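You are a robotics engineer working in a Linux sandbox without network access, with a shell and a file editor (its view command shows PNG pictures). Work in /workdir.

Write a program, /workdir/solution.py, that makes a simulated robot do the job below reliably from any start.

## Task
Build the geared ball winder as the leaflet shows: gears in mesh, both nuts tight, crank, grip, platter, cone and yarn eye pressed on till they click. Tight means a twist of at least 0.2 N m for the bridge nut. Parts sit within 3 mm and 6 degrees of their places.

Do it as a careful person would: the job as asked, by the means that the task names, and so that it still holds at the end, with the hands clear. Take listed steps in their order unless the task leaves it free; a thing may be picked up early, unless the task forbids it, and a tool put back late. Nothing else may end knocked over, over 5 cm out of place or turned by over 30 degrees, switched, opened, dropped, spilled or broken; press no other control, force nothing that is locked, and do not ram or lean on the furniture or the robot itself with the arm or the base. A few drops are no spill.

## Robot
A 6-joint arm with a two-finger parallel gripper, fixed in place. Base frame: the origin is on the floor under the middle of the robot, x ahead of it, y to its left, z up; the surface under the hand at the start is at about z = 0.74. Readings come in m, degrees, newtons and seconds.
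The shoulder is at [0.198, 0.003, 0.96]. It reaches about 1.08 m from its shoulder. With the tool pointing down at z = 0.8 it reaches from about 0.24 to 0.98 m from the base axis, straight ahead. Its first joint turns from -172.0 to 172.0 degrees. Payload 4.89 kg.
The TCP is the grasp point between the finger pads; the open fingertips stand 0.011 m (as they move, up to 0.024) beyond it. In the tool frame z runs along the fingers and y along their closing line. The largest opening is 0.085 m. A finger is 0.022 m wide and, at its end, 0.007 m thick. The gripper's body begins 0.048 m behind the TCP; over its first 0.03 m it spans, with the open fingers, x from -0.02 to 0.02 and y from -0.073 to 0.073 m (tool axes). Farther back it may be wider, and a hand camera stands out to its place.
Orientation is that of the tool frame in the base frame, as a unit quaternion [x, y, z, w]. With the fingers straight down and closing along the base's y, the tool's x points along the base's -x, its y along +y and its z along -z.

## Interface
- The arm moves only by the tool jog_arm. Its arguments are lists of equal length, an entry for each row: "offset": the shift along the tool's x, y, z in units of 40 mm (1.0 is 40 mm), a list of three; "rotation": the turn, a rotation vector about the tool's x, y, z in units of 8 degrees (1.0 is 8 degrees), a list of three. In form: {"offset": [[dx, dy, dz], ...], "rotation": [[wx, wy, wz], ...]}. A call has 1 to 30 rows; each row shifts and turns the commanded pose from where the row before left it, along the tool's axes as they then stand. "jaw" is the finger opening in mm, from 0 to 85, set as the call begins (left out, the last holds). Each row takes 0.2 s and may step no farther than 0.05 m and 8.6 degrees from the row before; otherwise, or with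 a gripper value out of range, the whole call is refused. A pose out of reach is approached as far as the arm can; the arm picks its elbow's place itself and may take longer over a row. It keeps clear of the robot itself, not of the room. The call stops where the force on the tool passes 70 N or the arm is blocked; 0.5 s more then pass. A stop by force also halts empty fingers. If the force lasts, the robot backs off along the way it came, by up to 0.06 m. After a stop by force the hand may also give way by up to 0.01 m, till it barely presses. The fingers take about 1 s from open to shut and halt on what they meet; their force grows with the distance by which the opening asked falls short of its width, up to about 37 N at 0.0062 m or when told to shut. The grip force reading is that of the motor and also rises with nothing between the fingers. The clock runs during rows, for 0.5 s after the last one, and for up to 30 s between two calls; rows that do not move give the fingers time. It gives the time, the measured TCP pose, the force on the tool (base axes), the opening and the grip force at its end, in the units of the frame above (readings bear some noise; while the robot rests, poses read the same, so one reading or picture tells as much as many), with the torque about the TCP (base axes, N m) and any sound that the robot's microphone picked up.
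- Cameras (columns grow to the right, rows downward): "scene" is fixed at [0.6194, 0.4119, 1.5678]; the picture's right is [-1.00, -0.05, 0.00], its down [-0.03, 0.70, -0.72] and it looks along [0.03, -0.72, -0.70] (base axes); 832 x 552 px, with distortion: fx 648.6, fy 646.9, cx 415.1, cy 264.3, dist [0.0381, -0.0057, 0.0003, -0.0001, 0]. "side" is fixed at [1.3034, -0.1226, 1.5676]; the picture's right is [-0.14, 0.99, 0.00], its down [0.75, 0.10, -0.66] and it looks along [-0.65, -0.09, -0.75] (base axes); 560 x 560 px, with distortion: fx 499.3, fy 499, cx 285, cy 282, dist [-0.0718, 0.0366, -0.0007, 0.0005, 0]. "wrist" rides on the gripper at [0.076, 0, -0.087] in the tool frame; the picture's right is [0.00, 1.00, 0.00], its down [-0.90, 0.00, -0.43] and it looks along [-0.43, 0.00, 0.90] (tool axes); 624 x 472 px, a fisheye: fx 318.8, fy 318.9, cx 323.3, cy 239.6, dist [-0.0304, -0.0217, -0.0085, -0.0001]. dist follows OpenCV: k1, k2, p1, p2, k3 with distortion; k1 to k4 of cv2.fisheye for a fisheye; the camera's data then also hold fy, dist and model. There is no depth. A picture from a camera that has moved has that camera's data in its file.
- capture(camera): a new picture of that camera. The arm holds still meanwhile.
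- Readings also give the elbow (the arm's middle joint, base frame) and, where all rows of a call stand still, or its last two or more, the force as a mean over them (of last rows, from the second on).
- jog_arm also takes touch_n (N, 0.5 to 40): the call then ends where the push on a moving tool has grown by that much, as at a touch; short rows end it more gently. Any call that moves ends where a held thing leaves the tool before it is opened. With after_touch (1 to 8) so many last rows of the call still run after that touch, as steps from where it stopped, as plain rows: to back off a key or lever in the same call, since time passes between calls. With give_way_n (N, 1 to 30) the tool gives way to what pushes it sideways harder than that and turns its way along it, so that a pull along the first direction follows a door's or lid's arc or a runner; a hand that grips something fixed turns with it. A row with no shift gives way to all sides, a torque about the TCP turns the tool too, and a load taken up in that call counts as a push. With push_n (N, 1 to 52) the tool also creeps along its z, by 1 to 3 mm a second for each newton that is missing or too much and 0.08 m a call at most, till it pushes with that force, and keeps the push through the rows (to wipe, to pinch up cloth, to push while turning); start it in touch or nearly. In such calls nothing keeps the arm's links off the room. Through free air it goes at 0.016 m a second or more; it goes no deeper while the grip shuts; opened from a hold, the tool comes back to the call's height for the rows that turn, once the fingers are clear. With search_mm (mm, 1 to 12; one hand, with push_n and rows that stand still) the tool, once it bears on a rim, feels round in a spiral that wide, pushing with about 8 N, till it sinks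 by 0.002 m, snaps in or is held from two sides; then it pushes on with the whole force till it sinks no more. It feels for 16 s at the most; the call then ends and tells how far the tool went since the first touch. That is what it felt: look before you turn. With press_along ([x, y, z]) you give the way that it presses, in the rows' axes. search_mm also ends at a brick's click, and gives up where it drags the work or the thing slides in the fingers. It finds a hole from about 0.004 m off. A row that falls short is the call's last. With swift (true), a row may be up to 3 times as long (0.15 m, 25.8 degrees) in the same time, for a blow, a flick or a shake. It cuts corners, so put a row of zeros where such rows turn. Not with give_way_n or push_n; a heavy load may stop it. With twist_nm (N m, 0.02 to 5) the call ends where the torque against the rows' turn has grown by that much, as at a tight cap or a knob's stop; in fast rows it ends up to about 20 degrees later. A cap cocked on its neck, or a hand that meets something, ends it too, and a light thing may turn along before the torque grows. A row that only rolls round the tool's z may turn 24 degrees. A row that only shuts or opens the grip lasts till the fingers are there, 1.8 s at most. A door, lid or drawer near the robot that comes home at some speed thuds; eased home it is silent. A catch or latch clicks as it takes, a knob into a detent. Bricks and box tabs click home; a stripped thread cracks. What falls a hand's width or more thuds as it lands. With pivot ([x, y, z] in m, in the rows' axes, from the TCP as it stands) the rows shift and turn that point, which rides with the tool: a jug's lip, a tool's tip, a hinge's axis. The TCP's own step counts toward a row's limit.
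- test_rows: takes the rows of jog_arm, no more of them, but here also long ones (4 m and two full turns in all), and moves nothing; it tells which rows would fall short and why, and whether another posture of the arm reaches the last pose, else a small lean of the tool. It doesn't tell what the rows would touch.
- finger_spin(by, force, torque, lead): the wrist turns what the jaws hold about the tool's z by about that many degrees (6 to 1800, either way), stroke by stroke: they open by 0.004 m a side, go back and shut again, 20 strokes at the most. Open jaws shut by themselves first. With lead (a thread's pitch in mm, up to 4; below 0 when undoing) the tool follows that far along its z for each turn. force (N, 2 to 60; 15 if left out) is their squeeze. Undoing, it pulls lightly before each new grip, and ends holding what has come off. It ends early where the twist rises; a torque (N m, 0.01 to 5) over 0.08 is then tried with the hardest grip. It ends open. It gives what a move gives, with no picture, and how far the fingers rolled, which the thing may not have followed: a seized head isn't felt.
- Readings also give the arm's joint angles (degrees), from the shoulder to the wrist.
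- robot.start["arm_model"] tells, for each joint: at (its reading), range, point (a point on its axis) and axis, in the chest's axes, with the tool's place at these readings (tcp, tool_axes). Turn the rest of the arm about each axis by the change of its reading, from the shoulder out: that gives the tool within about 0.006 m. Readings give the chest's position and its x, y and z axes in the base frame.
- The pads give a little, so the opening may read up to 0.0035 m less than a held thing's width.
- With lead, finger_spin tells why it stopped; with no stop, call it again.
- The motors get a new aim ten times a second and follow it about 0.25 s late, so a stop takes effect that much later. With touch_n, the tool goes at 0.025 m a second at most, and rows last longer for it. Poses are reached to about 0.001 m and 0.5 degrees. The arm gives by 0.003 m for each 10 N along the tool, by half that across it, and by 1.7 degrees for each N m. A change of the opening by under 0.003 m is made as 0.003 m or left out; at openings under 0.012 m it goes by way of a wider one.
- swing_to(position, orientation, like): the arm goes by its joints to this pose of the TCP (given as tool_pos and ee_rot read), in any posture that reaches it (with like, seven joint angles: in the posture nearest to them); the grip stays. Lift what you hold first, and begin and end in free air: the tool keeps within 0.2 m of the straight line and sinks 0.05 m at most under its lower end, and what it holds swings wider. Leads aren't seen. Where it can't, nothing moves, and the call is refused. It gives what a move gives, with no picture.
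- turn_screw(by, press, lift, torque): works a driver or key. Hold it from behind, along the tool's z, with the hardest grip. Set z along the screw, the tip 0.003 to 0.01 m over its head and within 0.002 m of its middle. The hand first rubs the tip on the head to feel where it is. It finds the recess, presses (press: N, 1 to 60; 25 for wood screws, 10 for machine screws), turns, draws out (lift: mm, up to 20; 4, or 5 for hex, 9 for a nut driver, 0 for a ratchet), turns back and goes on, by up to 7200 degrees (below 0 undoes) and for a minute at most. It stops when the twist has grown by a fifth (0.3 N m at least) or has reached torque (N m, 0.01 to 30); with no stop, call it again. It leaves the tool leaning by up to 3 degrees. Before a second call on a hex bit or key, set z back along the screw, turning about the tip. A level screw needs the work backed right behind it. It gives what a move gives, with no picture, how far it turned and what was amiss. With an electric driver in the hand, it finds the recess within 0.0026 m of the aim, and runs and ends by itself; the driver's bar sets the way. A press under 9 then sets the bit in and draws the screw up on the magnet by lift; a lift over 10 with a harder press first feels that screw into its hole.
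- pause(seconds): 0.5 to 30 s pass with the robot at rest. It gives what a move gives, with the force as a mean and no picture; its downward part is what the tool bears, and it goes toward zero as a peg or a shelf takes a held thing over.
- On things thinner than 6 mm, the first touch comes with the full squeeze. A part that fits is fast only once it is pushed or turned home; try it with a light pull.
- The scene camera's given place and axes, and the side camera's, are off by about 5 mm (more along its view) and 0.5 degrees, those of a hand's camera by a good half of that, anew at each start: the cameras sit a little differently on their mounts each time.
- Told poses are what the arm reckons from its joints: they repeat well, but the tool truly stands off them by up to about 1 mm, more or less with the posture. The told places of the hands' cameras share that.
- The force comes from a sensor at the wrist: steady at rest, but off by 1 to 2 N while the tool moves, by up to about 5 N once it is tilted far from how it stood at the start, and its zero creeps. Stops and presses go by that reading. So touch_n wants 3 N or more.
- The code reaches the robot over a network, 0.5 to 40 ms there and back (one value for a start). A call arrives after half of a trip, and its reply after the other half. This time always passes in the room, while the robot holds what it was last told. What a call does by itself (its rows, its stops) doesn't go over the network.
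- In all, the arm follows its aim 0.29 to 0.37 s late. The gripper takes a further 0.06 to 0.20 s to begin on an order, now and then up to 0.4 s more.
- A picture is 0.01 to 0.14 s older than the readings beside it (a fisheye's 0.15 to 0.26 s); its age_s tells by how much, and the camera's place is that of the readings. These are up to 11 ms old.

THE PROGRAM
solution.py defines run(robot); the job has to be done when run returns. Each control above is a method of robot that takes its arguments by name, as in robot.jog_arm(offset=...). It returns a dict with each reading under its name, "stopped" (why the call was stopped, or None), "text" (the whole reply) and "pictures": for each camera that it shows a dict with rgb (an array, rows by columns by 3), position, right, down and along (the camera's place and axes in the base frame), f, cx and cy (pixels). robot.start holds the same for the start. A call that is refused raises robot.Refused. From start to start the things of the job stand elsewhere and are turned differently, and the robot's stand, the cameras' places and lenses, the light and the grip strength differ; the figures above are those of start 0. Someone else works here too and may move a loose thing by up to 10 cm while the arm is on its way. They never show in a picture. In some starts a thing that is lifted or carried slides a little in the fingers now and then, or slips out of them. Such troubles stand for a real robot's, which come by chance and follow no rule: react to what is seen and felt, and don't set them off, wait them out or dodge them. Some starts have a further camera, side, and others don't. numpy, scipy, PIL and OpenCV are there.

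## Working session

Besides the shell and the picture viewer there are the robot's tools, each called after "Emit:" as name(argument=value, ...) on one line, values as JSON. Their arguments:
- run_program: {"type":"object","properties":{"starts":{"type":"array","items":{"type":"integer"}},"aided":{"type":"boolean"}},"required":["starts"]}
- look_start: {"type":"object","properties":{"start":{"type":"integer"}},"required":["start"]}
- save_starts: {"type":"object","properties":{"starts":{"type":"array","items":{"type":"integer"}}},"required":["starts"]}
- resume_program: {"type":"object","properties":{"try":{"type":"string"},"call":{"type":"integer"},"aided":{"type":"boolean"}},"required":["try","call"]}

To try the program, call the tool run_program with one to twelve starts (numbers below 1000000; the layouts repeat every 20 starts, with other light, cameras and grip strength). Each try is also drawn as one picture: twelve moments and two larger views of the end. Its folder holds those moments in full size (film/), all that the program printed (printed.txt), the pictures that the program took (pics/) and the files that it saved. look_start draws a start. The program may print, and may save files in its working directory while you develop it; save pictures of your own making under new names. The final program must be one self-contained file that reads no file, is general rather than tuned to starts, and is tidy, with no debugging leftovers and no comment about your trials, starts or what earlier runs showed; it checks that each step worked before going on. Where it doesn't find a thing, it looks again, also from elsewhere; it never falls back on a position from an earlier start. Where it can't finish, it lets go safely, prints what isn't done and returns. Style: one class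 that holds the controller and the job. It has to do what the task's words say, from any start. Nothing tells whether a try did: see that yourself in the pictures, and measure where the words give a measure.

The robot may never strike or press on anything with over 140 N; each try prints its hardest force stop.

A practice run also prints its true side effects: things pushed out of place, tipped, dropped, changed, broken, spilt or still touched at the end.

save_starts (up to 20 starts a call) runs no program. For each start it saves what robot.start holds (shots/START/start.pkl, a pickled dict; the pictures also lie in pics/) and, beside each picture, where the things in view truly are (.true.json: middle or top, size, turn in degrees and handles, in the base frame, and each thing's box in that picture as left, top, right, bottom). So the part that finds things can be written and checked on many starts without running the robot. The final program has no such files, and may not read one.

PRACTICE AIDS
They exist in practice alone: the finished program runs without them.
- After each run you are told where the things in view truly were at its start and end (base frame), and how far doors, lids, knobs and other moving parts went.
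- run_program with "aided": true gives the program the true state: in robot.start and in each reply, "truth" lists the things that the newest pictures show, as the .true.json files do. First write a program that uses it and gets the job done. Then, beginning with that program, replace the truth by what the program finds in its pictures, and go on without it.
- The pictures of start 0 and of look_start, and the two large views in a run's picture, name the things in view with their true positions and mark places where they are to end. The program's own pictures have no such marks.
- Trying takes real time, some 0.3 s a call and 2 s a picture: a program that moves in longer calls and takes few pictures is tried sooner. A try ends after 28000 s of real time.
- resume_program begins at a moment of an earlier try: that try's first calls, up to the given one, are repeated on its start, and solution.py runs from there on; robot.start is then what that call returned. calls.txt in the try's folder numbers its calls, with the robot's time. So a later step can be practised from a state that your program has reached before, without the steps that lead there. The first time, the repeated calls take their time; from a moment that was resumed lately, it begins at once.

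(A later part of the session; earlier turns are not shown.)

```bash
cd /workdir && cat src/a_geom.py src/b_kit.py
```

```text
"""Builds the geared ball winder from the parts on the kit board.

Parts are found in the pictures by matching solid models of them. Lengths are in millimetres and
angles in degrees; a pose is a 4 x 4 matrix in the robot's base frame unless its name says otherwise.
"""
import itertools
from functools import lru_cache
from types import SimpleNamespace as Record

import cv2
import numpy as np
from scipy.spatial import ConvexHull
from scipy.spatial.transform import Rotation

X, Y, Z = np.eye(3)


# ---------------------------------------------------------------- poses

def unit(v):
    v = np.asarray(v, float)
    return v / (np.linalg.norm(v, axis=-1, keepdims=True) + 1e-12)


def shift(x=0.0, y=0.0, z=0.0):
    pose = np.eye(4)
    pose[:3, 3] = x, y, z
    return pose


def turn(axis, angle=1.0):
    pose = np.eye(4)
    pose[:3, :3] = Rotation.from_rotvec(np.multiply(axis, angle), degrees=True).as_matrix()
    return pose


def frame(origin, z_axis, x_hint):
    z_axis = unit(z_axis)
    y_axis = unit(np.cross(z_axis, x_hint))
    pose = shift(*origin)
    pose[:3, :3] = np.column_stack([np.cross(y_axis, z_axis), y_axis, z_axis])
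    return pose


def inverse(pose):
    return np.linalg.inv(pose)


def carried(pose, points):
    return np.asarray(points, float) @ pose[:3, :3].T + pose[:3, 3]


def nudged(pose, step):
    """The pose shifted by step[:3] and turned by step[3:], both along its own axes."""
    return pose @ shift(*step[:3]) @ turn(step[3:])


def difference(a, b):
    """The step that nudges pose a into pose b."""
    step = inverse(a) @ b
    return np.r_[step[:3, 3], Rotation.from_matrix(step[:3, :3]).as_rotvec(degrees=True)]


def heading(v):
    return float(np.degrees(np.arctan2(v[1], v[0])))


def level(angle):
    return turn(Z, angle)[:3, 0]


def wrapped(angle, period=360.0):
    return (angle + period / 2) % period - period / 2


def angle_between(a, b):
    return float(np.degrees(np.arccos(np.clip(unit(a) @ unit(b), -1, 1))))


def length(v):
    return float(np.linalg.norm(v))


# ---------------------------------------------------------------- solids

def lathe(*profile, at=(0, 0), sides=40):
    """Corner points of a convex turned piece; the profile lists (radius, height)."""
    a = np.arange(sides) * 2 * np.pi / sides
    return np.vstack([np.c_[at[0] + r * np.cos(a), at[1] + r * np.sin(a), np.full(sides, z)] for r, z in profile])


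def peg(radius, low, high, bevel=0.0, at=(0, 0)):
    return lathe((radius, low), (radius, high - bevel), (radius - bevel, high), at=at)


def block(xs, ys, zs):
    return np.array(list(itertools.product(xs, ys, zs)), float)


def around(piece, count):
    return [carried(turn(Z, 360 * k / count), piece) for k in range(count)]


def solid(pieces, holes=(), spacing=1.2):
    """A union of convex pieces with points along its edges. A hole is (x, y, z, radius, +1 or -1 for its face)."""
    hulls = [ConvexHull(piece) for piece in pieces]
    planes = [np.unique(hull.equations.round(5), axis=0) for hull in hulls]
    body = Record(pieces=[hull.points[hull.vertices] for hull in hulls], planes=np.vstack(planes),
                  starts=np.cumsum([0] + [len(p) for p in planes[:-1]]))
    edges = []
    for index, hull in enumerate(hulls):
        face, corner = np.nonzero(hull.neighbors > np.arange(len(hull.neighbors))[:, None])
        n1, n2 = hull.equations[face, :3], hull.equations[hull.neighbors[face, corner], :3]
        a, b = (hull.points[hull.simplices[face, (corner + k) % 3]] for k in (1, 2))
        bend = np.sum(n1 * n2, axis=1)
        counts = np.maximum(1, np.rint(np.linalg.norm(b - a, axis=1) / spacing)).astype(int) * (bend < 0.99999)
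        i = np.repeat(np.arange(len(a)), counts)
        share = (np.arange(len(i)) - (np.cumsum(counts) - counts)[i] + 0.5) / counts[i]
        points = a[i] + (b - a)[i] * share[:, None]
        exposed = np.all(np.delete(piece_distances(body, points), index, axis=1) > 0.1, axis=1)
        edges.append(np.c_[points, unit(b - a)[i], n1[i], n2[i], bend[i] < 0.6][exposed])
    for x, y, z, radius, side in holes:
        radial = lathe((1, 0), sides=int(9 * radius / spacing))
        normal = np.tile(side * Z, (len(radial), 1))
        edges.append(np.c_[radius * radial + (x, y, z), np.cross(Z, radial), normal, normal, np.ones(len(radial))])
    edges = np.random.default_rng(0).permutation(np.vstack(edges))
    body.points, body.tangents, body.left, body.right = np.split(edges[:, :12], 4, axis=1)
    body.sharp = edges[:, 12] > 0
    body.corners = np.vstack(body.pieces)
    body.probes = np.vstack([body.corners[::1 + len(body.corners) // 300], body.points[:250]])
    body.middle = (body.corners.min(axis=0) + body.corners.max(axis=0)) / 2
    body.radius = np.linalg.norm(body.corners - body.middle, axis=1).max()
    return body


def piece_distances(body, points):
    """How far each point lies outside each piece (a lower bound; negative inside)."""
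    return np.maximum.reduceat(points @ body.planes[:, :3].T + body.planes[:, 3], body.starts, axis=1)


def distance_between(body, pose, other, other_pose, far):
    """About how far two bodies are apart, up to far; negative if they overlap."""
    relative = inverse(other_pose) @ pose
    if piece_distances(other, carried(relative, [body.middle])).min() > body.radius + far:
        return far
    inward = piece_distances(body, carried(inverse(relative), [other.middle])).min()
    if inward > other.radius + far:
        return far
    return min(far, piece_distances(other, carried(relative, body.probes)).min(),
               piece_distances(body, carried(inverse(relative), other.probes)).min())


def lowest(body, pose):
    return carried(pose, body.corners)[:, 2].min()


def hidden(body, points, eye):
    """Which points the body hides from the eye, all in the body's frame."""
    near = points @ body.planes[:, :3].T + body.planes[:, 3] + 0.08
    far = body.planes[:, :3] @ eye + body.planes[:, 3]
    crossing = near / np.where(near == far, 1e-9, near - far)
    enter = np.where(near > 0, np.where(far < 0, crossing, 2.0), 0.0)
    leave = np.where((near <= 0) & (far > 0), crossing, 1.0)
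    return np.any(np.maximum.reduceat(enter, body.starts, axis=1) < np.minimum.reduceat(leave, body.starts, axis=1),
                  axis=1)


def visible_edges(body, eye, limit):
    """Edge points that the eye sees, their tangents, and whether they lie on a contour or a hole's rim."""
    sight = unit(eye - body.points)
    left, right = np.sum(body.left * sight, axis=1), np.sum(body.right * sight, axis=1)
    contour = (left * right < 0) | ((left == right) & (left > 0.4))
    chosen = np.flatnonzero(contour | (body.sharp & (np.maximum(left, right) > 0.15)))[:2 * limit]
    chosen = chosen[~hidden(body, body.points[chosen], eye)][:limit]
    return body.points[chosen], body.tangents[chosen], contour[chosen]


# ---------------------------------------------------------------- cameras

def make_view(picture):
    axes = np.column_stack([picture["right"], picture["down"], picture["along"]])
    pose = shift(*np.multiply(picture["position"], 1000))
    pose[:3, :3] = Rotation.from_matrix(axes).as_matrix()
    return Record(rgb=np.asarray(picture["rgb"], np.float32), pose=pose, fisheye=picture.get("model") == "fisheye",
                  focal=np.array([picture["f"], picture.get("fy", picture["f"])]),
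                  centre=np.array([picture["cx"], picture["cy"]]), dist=np.asarray(picture.get("dist", np.zeros(5))),
                  covers=[])


def to_pixels(view, local):
    """Pixels of points given in the camera's frame."""
    xy, depth, k = local[..., :2], local[..., 2:], view.dist
    if view.fisheye:
        radius = np.linalg.norm(xy, axis=-1, keepdims=True) + 1e-9
        theta = np.arctan2(radius, depth)
        t = np.minimum(theta, 1.25) ** 2
        xy = xy / radius * theta * (1 + t * (k[0] + t * (k[1] + t * (k[2] + t * k[3]))))
    else:
        xy = xy / np.maximum(depth, 1.0)
        t = np.minimum(np.sum(xy * xy, axis=-1, keepdims=True), 1.0)
        xy = xy * (1 + t * (k[0] + t * (k[1] + t * k[4])))
    return xy * view.focal + view.centre


def project(view, points):
    return to_pixels(view, carried(inverse(view.pose), points))


def in_picture(view, pixels, margin=4):
    inside = np.all((pixels > margin) & (pixels < np.array(view.rgb.shape[1::-1]) - 1 - margin), axis=-1)
    if view.fisheye:
        inside &= np.linalg.norm((pixels - view.centre) / view.focal, axis=-1) < 1.0
    return inside


def sample(image, pixels):
    return cv2.remap(image, np.asarray(pixels, np.float32), None, cv2.INTER_LINEAR, borderMode=cv2.BORDER_REPLICATE)


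# ---------------------------------------------------------------- fitting models to edges

def match_edges(view, body, pose, reach, limit=350):
    """Pairs the body's visible edge points with picture edges up to reach pixels across them."""
    local = inverse(view.pose) @ pose
    points, tangents, contour = visible_edges(body, inverse(local)[:3, 3], limit)
    pixels = to_pixels(view, carried(local, points))
    along = to_pixels(view, carried(local, points + 0.1 * tangents)) - pixels
    keep = in_picture(view, pixels)
    for cover, cover_pose in view.covers:
        into = inverse(cover_pose)
        keep &= ~hidden(cover, carried(into @ pose, points), carried(into, view.pose[:3, 3]))
    if keep.sum() < 8:
        return None
    points, pixels, along, contour = points[keep], pixels[keep], unit(along[keep]), contour[keep]
    across = along[:, ::-1] * (1, -1)
    steps = np.arange(-reach - 1.5, reach + 1.6, 0.5)
    line = pixels[:, None] + steps[:, None] * across[:, None]
    profile = sum(sample(view.rgb, line + k * along[:, None]) for k in (-1, 0, 1)) / 3
    slope = np.linalg.norm(profile[:, 3:] - profile[:, :-3], axis=2)
    before, here, after = slope[:, :-2], slope[:, 1:-1], slope[:, 2:]
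    places = (steps[3:] + steps[:-3])[1:-1] / 2
    merit = np.sqrt(np.minimum(here, 50)) * np.exp(-(places / reach) ** 2) * ((here >= before) & (here > after))
    best = np.arange(len(points)), merit.argmax(axis=1)
    offset = places[best[1]] + np.clip(0.25 * (after - before) / (2 * here - before - after + 1e-6), -0.25, 0.25)[best]
    target = pixels + offset[:, None] * across
    ends = sample(view.rgb, target[:, None] + np.array([-1.5, 1.5])[:, None] * along[:, None])
    askew = np.linalg.norm(ends[:, 0] - ends[:, 1], axis=1) / 2
    weight = np.clip((here[best] - 2.5 - askew) / (3 + 0.05 * ends.mean(axis=(1, 2))), 0, 1) * (merit[best] > 0)
    weight *= np.clip(2.5 - 4 * askew / (here[best] + 1), 0, 1)
    return Record(points=points, across=across, target=target, offset=offset, weight=weight, contour=contour)


def edge_rows(view, match, pose_of, size):
    """Misfit across the matched edges and its slopes for a camera-frame pose that depends on size numbers."""
    def misfit(step):
        return np.sum((match.target - to_pixels(view, carried(pose_of(step), match.points))) * match.across, axis=1)
    base = misfit(np.zeros(size))
    return base, np.column_stack([(base - misfit(0.01 * e)) / 0.01 for e in np.eye(size)])


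def robust_step(rows, scale, pull, spread):
    """A reweighted least-squares step from (misfit, slopes, weight) rows and a prior that pulls with that spread."""
    misfit, slopes, weight = (np.concatenate(column) for column in zip(*rows))
    prior = 1 / np.square(spread)
    step = np.zeros(len(prior))
    for _ in range(4):
        w = weight / (1 + ((misfit - slopes @ step) / scale) ** 2) / (2 * scale) ** 2
        step = np.linalg.solve((slopes.T * w) @ slopes + np.diag(prior), slopes.T @ (w * misfit) + prior * pull)
    return step


def fit_pose(views, body, guess, spread, pivot=None, reaches=(6, 4, 3, 2, 2)):
    """Shifts and turns the guess about the pivot (the body's middle, if none is given) till the model's edges lie on
    the pictures' edges. The spread tells how far it may be off in each of its six ways."""
    if pivot is None:
        pivot = shift(*carried(guess, body.middle))
    rest, total = inverse(pivot) @ guess, np.zeros(6)
    for reach in reaches:
        rows = []
        for view in views:
            match = match_edges(view, body, nudged(pivot, total) @ rest, reach)
            if match:
                seen = inverse(view.pose) @ pivot
                rows.append((*edge_rows(view, match, lambda s: nudged(seen, total + s) @ rest, 6), match.weight))
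        if rows:
            total = total + robust_step(rows, reach / 4, -total, np.add(spread, 1e-4))
    return nudged(pivot, total) @ rest


def edge_support(views, body, pose, tolerance=1.0):
    """The share of the model's contour that the pictures bear out."""
    matches = [m for m in (match_edges(view, body, pose, 2) for view in views) if m]
    hits = [np.sqrt(m.weight[m.contour]) * np.exp(-(m.offset[m.contour] / tolerance) ** 2 / 2) for m in matches]
    return float(np.concatenate(hits).mean()) if sum(map(len, hits)) else 0.0


# ---------------------------------------------------------------- the hand and the kit

CAMERA = shift(76, 0, -87) @ turn(Y, -25.5)
MAT, TABLE = -21.0, -29.0                      # heights from the top of the winder's base
LARGE_PIN, MIDDLE_PIN, SMALL_PIN = (-59.8, 0), (9.85, 0), (52.45, 0)
STUDS = (9.85, 56), (9.85, -56)
PILLAR_HOLE = 103, -54
PILLAR_STAND = 400, 65, MAT + 2
CRANK_PIN = 52, 0
CONE_LEAN = shift(z=21.4) @ turn(Y, 11)
WASHER = 1.8
SLACK = {"loose": 2.0, "press": 3.0, "thread": 7.5}     # how far over its seat a part may stop that is not fast yet
SEEN = 0.5                                     # the agreement from which a part counts as seen


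def tip_reach(gap):
    """How far the fingertips stand beyond the TCP at this opening."""
    return np.sqrt(57.5 ** 2 - (gap / 2 - 5.5) ** 2) - 32.8


@lru_cache(maxsize=None)
def hand_solid(gap, camera=True):
    tip, side = tip_reach(gap), gap / 2
    finger = [block((-11, 11), (side, side + 7.5), (tip - 38, tip)),
              np.vstack([block((-8, 8), (side + 7, side + 10), (tip - 14,)),
                         block((-9, 9), (side + 1, side + 16), (tip - 38, tip - 50))]),
              np.vstack([block((-19.5, 19.5), (side + 2, side + 27), (tip - 41, tip - 50)),
                         block((-19.5, 19.5), (8, min(73, side + 52)), (-62, -88))])]
    body = [block((-20, 20), (-40, 40), (-48, -80)), lathe((40, -76), (40, -200), sides=12),
            block((-58, -30), (-17, 17), (-72, -118))]
    if camera:
        body += [block((30, 85), (-10, 10), (-100, -125)), carried(CAMERA, block((-15, 15), (-15, 15), (-32, 2)))]
    return solid(finger + [carried(turn(Z, 180), piece) for piece in finger] + body, spacing=6)


def base_solid():
    pieces = [block((-120, 120), (-72, 72), (MAT + 2, 0))]
    for place, height in (LARGE_PIN, 32), (MIDDLE_PIN, 22.5), (SMALL_PIN, 32):
        pieces += [peg(10.1, 0, WASHER, at=place), peg(4, WASHER, height, 1, at=place)]
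    pieces += [lathe((3, 0), (3, 36), (1.8, 39), at=place) for place in STUDS]
    return solid(pieces, [(*PILLAR_HOLE, 0, 6.25, 1)], spacing=2)


def surroundings():
    """The kit board with its pillar stand, the table and the room that the leaflet takes, in the base's frame."""
    leaflet = np.array([(x, y, z) for x in (-230, 230) for y, z in ((128, TABLE), (285, 242), (440, TABLE))])
    return [solid([block((-440, 440), (-220, 130), (TABLE, MAT))], spacing=40),
            solid([block((-900, 900), (-400, 600), (TABLE - 40, TABLE))], spacing=400),
            solid([block((-16, 16), (-16, 16), (0, 16)) + PILLAR_STAND], spacing=3), solid([leaflet], spacing=20)]


def gear_pieces(teeth):
    pitch = 1.5 * teeth
    tooth = np.vstack([block((pitch + r,), (-w, w), (0, 12)) for r, w in ((-4.1, 2.05), (0, 1.85), (2.3, 0.8))])
    return [lathe((pitch - 3.6, 0), (pitch - 3.6, 12), sides=60)] + around(tooth, teeth)


def nut_solid():
    flutes = [carried(turn(Z, a), lathe((13.7, 5), (13.7, 16), sides=6)) for a in (0, 30)]
    return solid([lathe((12.8, 5), (12.8, 16), sides=24), *flutes, peg(7, 0, 5)], [(0, 0, 16, 3.1, 1), (0, 0, 0, 3.1, -1)])


def crank_solid():
    arm = np.vstack([block((0,), (-8.5, 8.5), (0, 10)), peg(8.5, 0, 10, at=CRANK_PIN)])
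    return solid([peg(15, 0, 16, 1.7), arm, peg(3.9, 10, 26, 1, at=CRANK_PIN)], [(0, 0, 0, 8.2, -1)])


def cone_solid():
    return solid([peg(23, 0, 24.3, 3), carried(CONE_LEAN, lathe((20.1, 0), (16.6, 55.2))),
                  carried(CONE_LEAN, lathe((16.6, 55.2), (17.6, 60.2), (15.2, 63.8)))], [(0, 0, 0, 13.3, -1)])


def eye_solid():
    link = np.vstack([carried(turn(Y, a) @ shift(7.9), lathe((2.05, 0), sides=12)) for a in (0, 22.5)])
    ring = [carried(shift(z=24.1) @ turn(Y, 22.5 * k), link) for k in range(16)]
    return solid([peg(9, 0, 14.2)] + ring, [(0, 0, 0, 4.2, -1)])


def kit_solids():
    bore = [(0, 0, 0, 4.4, -1)]
    bridge_holes = [(0, y, z, r, side) for y, r in ((-56, 3.4), (0, 4.5), (56, 3.4)) for z, side in ((0, -1), (8, 1))]
    return {
        "large gear": solid(gear_pieces(30) + [peg(13, 12, 26), peg(8, 26, 36, 0.7)], bore),
        "small gear": solid(gear_pieces(12) + [peg(11, 12, 26), peg(6.5, 26, 36, 0.7)], bore),
        "middle gear": solid(gear_pieces(16), bore + [(0, 0, 12, 4.4, 1)]),
        "spacer": solid([peg(9, 0, 14.6)], [(0, 0, 0, 3.3, -1), (0, 0, 14.6, 3.3, 1)]),
        "bridge": solid([block((-27, 27), (-69, 69), (0, 8))], bridge_holes),
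        "nut": nut_solid(),
        "platter": solid([lathe((40, 0), (40, 5), sides=60), peg(13, 5, 21, 0.7)], [(0, 0, 0, 6.7, -1)]),
        "crank": crank_solid(),
        "cone": cone_solid(),
        "grip": solid([lathe((9.5, 0), (13.1, 28), (11, 35), (6, 38))], [(0, 0, 0, 4.2, -1)]),
        "pillar": solid([peg(6, 0, 75), peg(4, 75, 85, 1)]),
        "eye": eye_solid(),
    }
```

```bash
cd /workdir && cat src/c_see.py src/d_arm.py
```

```text
# ---------------------------------------------------------------- finding parts

def resting_turns(body, period, reversible):
    """The ways in which a body can lie on a flat top: upright first, then toppled or overturned."""
    tilts, turns = np.arange(0, 181), [np.eye(4)]
    for roll in range(0, int(period) if period > 30 else 1, 45):
        x, _, z = carried(turn(Z, roll), body.corners - body.middle).T
        height = (np.outer(np.sin(np.radians(tilts)), x) - np.outer(np.cos(np.radians(tilts)), z)).max(axis=1)
        for tilt in tilts[60:91 if reversible else None]:
            if height[tilt] == height[tilt - 12:tilt + 13].min() and (tilt < 160 or roll == 0):
                turns.append(turn(Y, tilt) @ turn(Z, roll))
    return turns


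def kit_parts():
    """The loose parts, in the leaflet's order.

    tint: red and blue against green and the brightness, as logarithms against the mat's, and how far the hue may stray
    period: the turn after which the part looks the same (0 if it is round)
    seat, lead, joint: its place on the base, how far it slides down to there, and what holds it
    width, tips: what the fingers close on from above, and where their tips then are
    headings: the ways that the tool's x may point in that grasp
    handle: the middle and axis of the stretch by which the part is taken when it lies toppled
    """
    bodies = kit_solids()

    def part(name, tint, period, seat, lead, joint, width, tips, headings=range(0, 360, 15), reversible=False,
             handle=None):
        return Record(name=name, body=bodies[name], tint=tint, period=period, seat=seat, lead=lead, joint=joint,
                      width=width, tips=np.array(tips, float), headings=headings, reversible=reversible,
                      handle=shift(z=tips[0][2] + 5) if handle is None else handle,
                      rests=resting_turns(bodies[name], period, reversible), pose=None, doubtful=False,
                      toppled=name in ("cone", "grip", "eye"), fast=joint == "loose", placed=False)

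    crank_seat = shift(*LARGE_PIN, WASHER + 26) @ turn(Z, 180)
    return [
        part("large gear", (1.37, 0.13, 0.1, 0.3), 12, shift(*LARGE_PIN, WASHER), 30, "loose", 26, [(0, 0, 14)]),
        part("small gear", (0.05, 0.71, 0.3, 0.2), 30, shift(*SMALL_PIN, WASHER), 30, "loose", 22, [(0, 0, 14)]),
        part("middle gear", (0.58, -1.2, 0.4, 0.45), 22.5, shift(*MIDDLE_PIN, WASHER) @ turn(Z, 11.25), 21, "loose",
             52, [(0, 0, 2.5)], np.arange(11.25, 360, 22.5), reversible=True),
        *(part("spacer", (0.31, 0.22, 0.95, 0.09), 0, shift(*stud), 39, "loose", 18, [(0, 0, 4)], reversible=True)
          for stud in STUDS),
        part("bridge", (0.28, 0.24, 0.9, 0.13), 180, shift(*MIDDLE_PIN, 14.6), 24, "loose",
             54, [(0, y, 1.2) for y in (-29, 29, -45, 45)], (90, 270), reversible=True),
        *(part("nut", (0.35, 0.24, -0.25, 0.13), 30, shift(*stud, 22.6), 17, "thread", 27, [(0, 0, 5)],
               range(0, 360, 30)) for stud in STUDS),
        part("platter", (-0.21, 0.13, 0.3, 0.1), 0, shift(*SMALL_PIN, WASHER + 26), 10, "press", 26, [(0, 0, 7)]),
        part("crank", (0.3, 0.28, 0.2, 0.1), 360, crank_seat, 10, "press", 30, [(0, 0, 3)], (0, 180, 20, 160, 200, 340)),
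        part("cone", (0.31, 0.23, 1.05, 0.09), 360, shift(*SMALL_PIN, WASHER + 31), 16, "press",
             37, [(9.6, 0, 60)], (0, 180), handle=CONE_LEAN @ shift(z=22)),
        part("grip", (0.61, -0.19, 0.5, 0.07), 0, crank_seat @ shift(*CRANK_PIN, 10), 16, "press", 26, [(0, 0, 17)]),
        part("pillar", (0.28, 0.17, 0.3, 0.14), 0, shift(*PILLAR_HOLE, -16), 16, "loose", 12, [(0, 0, 45)]),
        part("eye", (1.09, -0.34, 0.25, 0.25), 180, shift(*PILLAR_HOLE, 59), 10, "press",
             18, [(0, 0, 3)], (35, 145, 215, 325), handle=shift(z=12)),
    ]


def tint_picture(view, mat):
    """Gives the view its tints against the mat's colour, which it returns; the given one serves if it shows none."""
    logs = np.log(cv2.GaussianBlur(view.rgb, (0, 0), 0.8) + 6)
    red, green, blue = np.moveaxis(logs, 2, 0)
    on_mat = (green > red + 0.1) & (red > blue - 0.05) & (green > 3.3)
    if on_mat.mean() > 0.03:
        mat = np.median(logs[on_mat], axis=0)
    red, green, blue = np.moveaxis(logs - np.float32(mat), 2, 0)
    view.tints = np.dstack([red - green, blue - green, (red + green + blue) / 3])
    return mat


def likeness(tints, tint):
    """How well picture tints agree with a part's, from 0 to 1."""
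    return np.exp(-0.5 * np.sum(((tints - np.float32(tint[:3])) / np.float32([tint[3], tint[3], 0.4])) ** 2, axis=-1))


def patch_around(view, point, radius, cells=48):
    """A square patch of the picture that holds a ball about the point."""
    half = 1.15 * radius * view.focal[0] / max(length(point - view.pose[:3, 3]), 1.5 * radius)
    corner, scale = project(view, point) - half, 2 * half / (cells - 1)
    return Record(corner=corner, scale=scale, cells=cells,
                  pixels=corner + scale * np.dstack(np.mgrid[:cells, :cells][::-1]))


def silhouette(view, body, pose, patch):
    mask = np.zeros((patch.cells, patch.cells), np.uint8)
    cells = np.int32((project(view, carried(pose, body.corners)) - patch.corner) / patch.scale * 8)
    for piece in np.split(cells, np.cumsum([len(piece) for piece in body.pieces[:-1]])):
        cv2.fillConvexPoly(mask, cv2.convexHull(piece), 1, cv2.LINE_8, 3)
    return mask


def tint_share(view, part, pose):
    """The likeness to the part's tint all over its silhouette, where the hand does not cover it."""
    patch = patch_around(view, carried(pose, part.body.middle), part.body.radius)
    mask = (silhouette(view, part.body, pose, patch) > 0) & in_picture(view, patch.pixels)
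    mask &= silhouette(view, *view.covers[0], patch) == 0
    return likeness(sample(view.tints, patch.pixels)[mask], part.tint)


def agreement(views, part, pose):
    """How well the pictures bear out the part at this pose, by its contour and its tint, from 0 to 1."""
    shares = np.concatenate([tint_share(view, part, pose) for view in views])
    return edge_support(views, part.body, pose) * min(1.0, shares.mean() / 0.5) if len(shares) > 30 else 0.0


def open_sight(view, points, radius=0.0):
    """How well the wrist camera sees these points: 0 outside its picture or down where the fingers show."""
    local = carried(inverse(view.pose), points)
    pixels, distance = to_pixels(view, local), np.linalg.norm(local, axis=-1)
    clear = (pixels[..., 1] - view.centre[1]) / view.focal[1] + 0.7 * radius / distance < 0.2
    return (in_picture(view, pixels, 15) & clear) * (local[..., 2] / distance * 250 / distance) ** 2


def tint_peaks(views, part, grid, count):
    """The points of a level grid about which the views show a patch of the part's tint and size."""
    spacing = length(grid[0, 1] - grid[0, 0])
    total, weight = 0, 0.05
    for view in views:
        sight = open_sight(view, grid)
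        total = total + sight * likeness(sample(view.tints, project(view, grid)), part.tint)
        weight = weight + sight
    spread = np.sort(np.ptp(part.body.corners, axis=0))[1] / spacing / 3.5
    tinted = np.float32(total / weight)
    score = cv2.GaussianBlur(tinted, (0, 0), spread) - 0.8 * cv2.GaussianBlur(tinted, (0, 0), 2.5 * spread)
    peaks = np.argwhere((score == cv2.dilate(score, np.ones((2 * int(2 * spread) + 1,) * 2))) & (score > 0.06))
    return [grid[tuple(peak)] for peak in sorted(peaks, key=lambda peak: -score[tuple(peak)])[:count]]


def tint_matches(view, part, rests, seed, floor, count):
    """Resting poses near the seed whose silhouettes best match the patch of the part's tint there."""
    body, found = part.body, []
    patch, wide = patch_around(view, seed, body.radius + 6), patch_around(view, seed, (body.radius + 6) * 79 / 47, 80)
    tinted = likeness(sample(view.tints, wide.pixels), part.tint)
    slopes = np.column_stack([project(view, seed + axis) - project(view, seed) for axis in (X, Y)])
    for rest in rests:
        period = max(part.period, 1) if abs(rest[2, 2]) > 0.999 else 360
        for angle in np.arange(0, period, np.clip(400 / body.radius, 3, 15)):
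            pose = turn(Z, angle) @ rest
            pose[:3, 3] = *(seed - carried(pose, body.middle))[:2], floor - lowest(body, pose)
            mask = silhouette(view, body, pose, patch)
            ring = cv2.dilate(mask, np.ones((5, 5), np.uint8)) - mask
            kernel = np.float32(mask / max(1, mask.sum()) - ring / max(1, ring.sum()))
            _, best, _, place = cv2.minMaxLoc(cv2.matchTemplate(tinted, kernel, cv2.TM_CCORR))
            found.append((best, shift(*np.linalg.solve(slopes, np.subtract(place, 16) * patch.scale)) @ pose))
    chosen = []
    for score, pose in sorted(found, key=lambda item: -item[0]):
        if score > 0.1 and all(turned_from(part, pose, other) > 40 for other in chosen):
            chosen.append(pose)
            if len(chosen) == count:
                break
    return chosen


def turned_from(part, pose, other):
    """The angle between two poses of a part, as far as its shape shows it."""
    step = inverse(other) @ pose
    twist = heading([step[0, 0] + step[1, 1], step[1, 0] - step[0, 1]])
    return max(angle_between(step[:3, 2], Z), abs(wrapped(twist, part.period)) if part.period else 0)

# ---------------------------------------------------------------- the controller and the job

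class WinderBuilder:
    """Drives the arm and builds the winder step by step as the leaflet shows."""

    def __init__(self, robot):
        self.robot = robot
        self.arm = robot.start["arm_model"]
        self.chest = frame(np.multiply(robot.start["chest position"], 1000), robot.start["chest axes"][2],
                           robot.start["chest axes"][0])
        self.tare = np.zeros(3)                         # what the force reads in free air
        self.clicks = 0                                 # how many the microphone has picked up
        self.read(robot.start)
        self.aim, self.aim_readings = self.tool, 1      # the commanded pose, and how many readings bear it out
        self.mount = np.eye(4)                          # how the wrist camera sits off its told place
        self.base = None                                # the winder's base as it stands now
        self.board = None                               # the base as it first stood, for all that lies about it
        self.base_body, self.room = base_solid(), surroundings()
        self.parts = kit_parts()
        self.named = {part.name: part for part in self.parts}
        self.held, self.in_hand = None, None
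        self.mat_colour = np.log([60, 75, 55])

    # ------------------------------------------------------------ readings and rows

    def read(self, reply):
        self.reply = reply
        self.tool = shift(*np.multiply(reply["tool_pos"], 1000))
        self.tool[:3, :3] = Rotation.from_quat(reply["ee_rot"]).as_matrix()
        self.force = np.array(reply.get("mean force", reply["contact_force"]), float) - self.tare
        self.gap = 1000 * reply["finger_gap"]
        self.joints = np.array(reply["joint angles"], float)
        self.clicks += "snap" in str(reply.get("heard"))

    def call(self, control, **arguments):
        try:
            self.read(control(**arguments))
        except self.robot.Refused as refusal:
            raise RuntimeError(f"a move was refused ({refusal})") from refusal

    def lose_aim(self):
        """Reckons the commanded pose anew from the measured one and the give of the arm."""
        load = self.tool[:3, :3].T @ self.force * (length(self.force) > 2.5)
        self.aim, self.aim_readings = self.tool @ shift(*-load * (0.15, 0.15, 0.32)), 0

    def jog(self, poses, **options):
        """Runs one row for each pose. Returns why the arm stopped early, or None."""
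        for first in range(0, len(poses), 30):
            chunk = list(poses[first:first + 30])
            steps = np.array([difference(a, b) for a, b in zip([self.aim] + chunk, chunk)]).round(5)
            self.call(self.robot.jog_arm, offset=(steps[:, :3] / 40).tolist(), rotation=(steps[:, 3:] / 8).tolist(),
                      **options)
            if self.reply["stopped"] or "push_n" in options or "give_way_n" in options:
                self.lose_aim()
                return self.reply["stopped"]
            self.aim = chunk[-1]
            if self.aim_readings < 12 and length(self.force) < 3.5 and np.abs(steps).sum() > 3:
                self.aim_readings += 1
                self.aim = nudged(self.aim, difference(self.aim, self.tool) / self.aim_readings)
        return None

    @staticmethod
    def line(start, goal, step=40.0, swing=7.5):
        way = difference(start, goal)
        count = int(max(1, np.ceil(length(way[:3]) / step), np.ceil(length(way[3:]) / swing)))
        return [nudged(start, way * k / count) for k in range(1, count + 1)]

    def move(self, goal, step=40.0, **options):
        return self.jog(self.line(self.aim, goal, step), **options)

    def wait(self, rows=2, **options):
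        return self.jog([self.aim] * rows, **options)

    def set_jaw(self, gap):
        self.wait(3 + int(abs(gap - self.gap) / 15), jaw=float(np.clip(gap, 0, 85)))

    def look(self):
        """A picture of the wrist camera, taken at rest."""
        self.wait(1)
        self.tare, self.force = self.tare + self.force, np.zeros(3)
        view = make_view(self.robot.capture(camera="wrist")["pictures"]["wrist"])
        view.told, view.pose = view.pose, view.pose @ self.mount
        view.covers = [(hand_solid(round(self.gap), False), self.tool)]
        self.mat_colour = tint_picture(view, self.mat_colour)
        return view

    # ------------------------------------------------------------ kinematics and travel

    def linkage(self, joints):
        """The joints' points and axes and the tool's pose at these joint angles."""
        pose, points, axes = self.chest, [], []
        for point, axis, angle in zip(np.multiply(self.arm["point"], 1000), self.arm["axis"], joints - self.arm["at"]):
            points.append(carried(pose, point))
            axes.append(pose[:3, :3] @ axis)
            pose = pose @ shift(*point) @ turn(axis, angle) @ shift(*-point)
        tool = frame(np.multiply(self.arm["tcp"], 1000), self.arm["tool_axes"][2], self.arm["tool_axes"][0])
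        return np.array(points), np.array(axes), pose @ tool

    def posture(self, goal, margin=6.0):
        """Joint angles that reach the pose in the arm's starting posture, or None."""
        joints = np.array(self.arm["at"], float)
        joints[0] += wrapped(heading(goal[:3, 3]) - heading(self.arm["tcp"]))
        for _ in range(30):
            points, axes, tool = self.linkage(joints)
            facing = inverse(tool) @ goal
            joints[-1] += heading([facing[0, 0] + facing[1, 1], facing[1, 0] - facing[0, 1]])
            tool = self.linkage(joints)[2]
            error = difference(tool, goal)
            if length(error) < 0.1:
                joints[-1] = wrapped(joints[-1])
                low, high = np.array(self.arm["range"]).T
                fits = (low == high) | ((joints > low + margin) & (joints < high - margin))
                return joints if fits.all() else None
            slopes = np.vstack([np.cross(axes, tool[:3, 3] - points).T * np.pi / 180, axes.T])
            step = np.linalg.lstsq(slopes, (error.reshape(2, 3) @ tool[:3, :3].T).ravel(), rcond=1e-3)[0]
            joints += step * min(1.0, 20 / np.abs(step).max())
        return None

    def obstacles(self, without=()):
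        things = [(self.base_body, self.base)] + [(body, self.board) for body in self.room]
        return things + [(p.body, p.pose) for p in self.parts
                         if p.pose is not None and p is not self.held and not any(p is other for other in without)]

    def clearance(self, movers, without=(), far=15.0):
        """The least distance from the movers, given as (body, pose), to all else that is known."""
        for other, other_pose in self.obstacles(without):
            for body, pose in movers:
                far = distance_between(body, pose, other, other_pose, far)
        return far

    def reachable(self, goal):
        """Whether the arm reaches the pose with its wrist and forearm clear of the room."""
        joints = self.posture(goal)
        if joints is None:
            return False
        points = carried(inverse(self.board), self.linkage(joints)[0][3:])
        links = np.vstack([np.linspace(a, b, 6) for a, b in zip(points, points[1:])][:2])
        return all(piece_distances(body, links).min() > 68 for body in self.room)

    def movers(self, tool):
        return [(hand_solid(round(self.gap)), tool)] + ([(self.held.body, tool @ self.in_hand)] if self.held else [])

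    def route(self, goal, height):
        """Up to the height, across with the wrist turning as its joints allow, and down to the goal."""
        start, end = (shift(z=max(0, height - pose[2, 3])) @ pose for pose in (self.aim, goal))
        first, last = self.posture(start, -20), self.posture(end, 0)
        if first is None or last is None:
            return None
        first[-1] = self.joints[-1] + wrapped(first[-1] - self.joints[-1])
        count = int(max(length(end[:3, 3] - start[:3, 3]) / 20, np.abs(last - first)[-3:].sum() / 7)) + 1
        across = [self.linkage(joints)[2] for joints in np.linspace(first, last, count + 1)[1:-1]]
        for pose, place in zip(across, np.linspace(start[:3, 3], end[:3, 3], count + 1)[1:]):
            pose[:3, 3] = place
        return self.line(self.aim, start, 20) + across + [end] + self.line(end, goal, 20)

    def travel(self, goal, **options):
        """Goes to the pose by the lowest route that keeps clear of everything known."""
        needed = min(self.clearance(self.movers(pose), far=13.0) for pose in (self.aim, goal)) - 1
        height = min(self.aim[2, 3], goal[2, 3])
        if length((goal - self.aim)[:2, 3]) > 40:
            hang = max(pose[2, 3] - lowest(*mover) for pose in (self.aim, goal) for mover in self.movers(pose))
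            height = max(height, self.base[2, 3] + 32 + hang)
        routes = []
        for rise in 0, 15, 30, 50, 75, 100, 130, 170, 220:
            route = self.route(goal, height + rise)
            if route:
                routes.append(route)
                if all(self.clearance(self.movers(pose), far=13.0) >= needed for pose in route):
                    break
        if not routes:
            raise RuntimeError("the arm does not reach there")
        rows = [self.aim]
        for pose, following in zip(routes[-1], routes[-1][1:] + [None]):
            step = None if following is None else difference(rows[-1], following)
            if step is None or length(step[:3]) > 42 or length(step[3:]) > 8:
                rows += self.line(rows[-1], pose, 45, 8.4)
        stopped = self.jog(rows[1:], **options)
        if stopped:
            raise RuntimeError(f"the arm was stopped on its way ({stopped})")

    def viewpoint(self, target, distance, side=0.0, slant=25.5):
        """The tool pose from which the camera sees the target, from the robot's side turned by side degrees."""
        toward = level(heading(-target) + side)
        tool = frame((0, 0, 0), -Z, toward) @ turn(Y, 25.5 - slant)
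        return shift(*target - carried(tool @ CAMERA, (25, 0, distance))) @ tool

    # ------------------------------------------------------------ finding the base

    def base_candidates(self, views):
        """Places and headings at which a plate of the base's size interrupts the green mat."""
        grid = np.dstack([*np.meshgrid(np.arange(-200, 1200, 4.0), np.arange(-1100, 1100, 4.0)), np.full((550, 350), 762)])
        green, seen = 0, 0.01
        for view in views:
            pixels = project(view, grid)
            red, level_green, blue = np.moveaxis(sample(cv2.blur(view.rgb, (3, 3)), pixels), 2, 0)
            inside = in_picture(view, pixels)
            green = green + inside * np.clip((level_green - np.maximum(red, blue)) / (level_green + 10) / 0.12, 0, 1)
            seen = seen + inside
        green = np.float32(green / seen)
        found = []
        for angle in range(0, 180, 3):
            x, y = np.abs(np.moveaxis(np.dstack(np.mgrid[-180:181:4, -180:181:4][::-1]) @ turn(Z, angle)[:2, :2], 2, 0))
            plate = (x < 120) & (y < 72)
            rim = (x < 146) & (y < 98) & ~plate
            score = cv2.filter2D(green, -1, np.float32(rim / rim.sum() - 2 * plate / plate.sum()))
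            best = np.unravel_index(score.argmax(), score.shape)
            found.append((score[best], shift(*grid[best][:2], 768) @ turn(Z, angle)))
        return max(found, key=lambda item: item[0])

    def find_base(self):
        views = [make_view(picture) for name, picture in self.robot.start["pictures"].items() if name != "wrist"]
        for attempt in range(4):
            score, self.base = self.base_candidates(views)
            if self.base[:3, 1] @ self.base[:3, 3] < 0:
                self.base = self.base @ turn(Z, 180)
            self.board = self.base
            if score > 0.25:
                self.travel(self.viewpoint(self.base[:3, 3], 300, slant=10))
                view = self.look()
                centre = self.base_candidates([view])[1]
                poses = [fit_pose([view], self.base_body, centre @ turn(Z, a), (6, 6, 5, 0, 0, 3), reaches=(12, 8, 6, 4, 3, 2))
                         for a in (0, 180)]
                self.base = self.board = max(poses, key=lambda pose: edge_support([view], self.base_body, pose))
                if edge_support([view], self.base_body, self.base) > 0.5:
                    return view
            self.move(shift(z=max(0, 1120 - self.aim[2, 3])) @ self.aim)
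            swing = turn(Z, (-1) ** attempt * 20 * (attempt + 1))
            self.jog(self.line(self.aim, swing @ self.aim))
            views = [make_view(self.robot.capture(camera="scene")["pictures"]["scene"]), self.look()]
        raise RuntimeError("the winder's base was not found")

    def feel_base(self):
        """The height of the base's top, by a light touch of the fingertips."""
        above = frame(carried(self.base, (-85, -40, tip_reach(20) + 12)), -Z, -self.base[:3, 1])
        self.set_jaw(20)
        self.travel(above)
        touched = self.move(shift(z=-26) @ above, 1.5, touch_n=4)
        height = self.tool[2, 3] - tip_reach(self.gap)
        self.move(above, jaw=85)
        if not touched:
            raise RuntimeError("the base's top was not felt where it is seen")
        return height

    def fit_mount(self, views, height=None):
        """Fits the wrist camera's true seat and the base's pose to the views, keeping to the height if it is known."""
        total, start = np.r_[difference(np.eye(4), self.mount), np.zeros(6)], self.base.copy()
        if height is not None:
            total[8], start[2, 3] = start[2, 3] - height, height
        for reach in (10, 8, 6, 4, 3) if height is None else (4, 3, 2, 2):
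            rows = []
            for view in views:
                view.pose = nudged(view.told, total[:6])
                match = match_edges(view, self.base_body, nudged(start, total[6:]), reach, 600)
                if match:
                    def seen(step):
                        return inverse(nudged(view.told, (total + step)[:6])) @ nudged(start, (total + step)[6:])
                    rows.append((*edge_rows(view, match, seen, 12), match.weight))
            spread = [3, 3, 4, 0.4, 0.4, 0.4, 9, 9, 9 if height is None else 0.005, 0.002, 0.002, 3]
            total += robust_step(rows, reach / 4, -total, spread)
        self.mount, self.base = nudged(np.eye(4), total[:6]), nudged(start, total[6:])

    def calibrate(self):
        """Finds the base, and from several views of it how the wrist camera truly sits."""
        views = [self.find_base()]
        for side, slant in (-80, 30), (0, 50), (80, 30), (130, 15), (0, 0):
            goal = self.viewpoint(self.base[:3, 3], 210, side, slant)
            if self.reachable(goal):
                self.travel(goal)
                views.append(self.look())
        self.fit_mount(views)
        self.fit_mount(views, self.feel_base())
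        self.board = self.base
```

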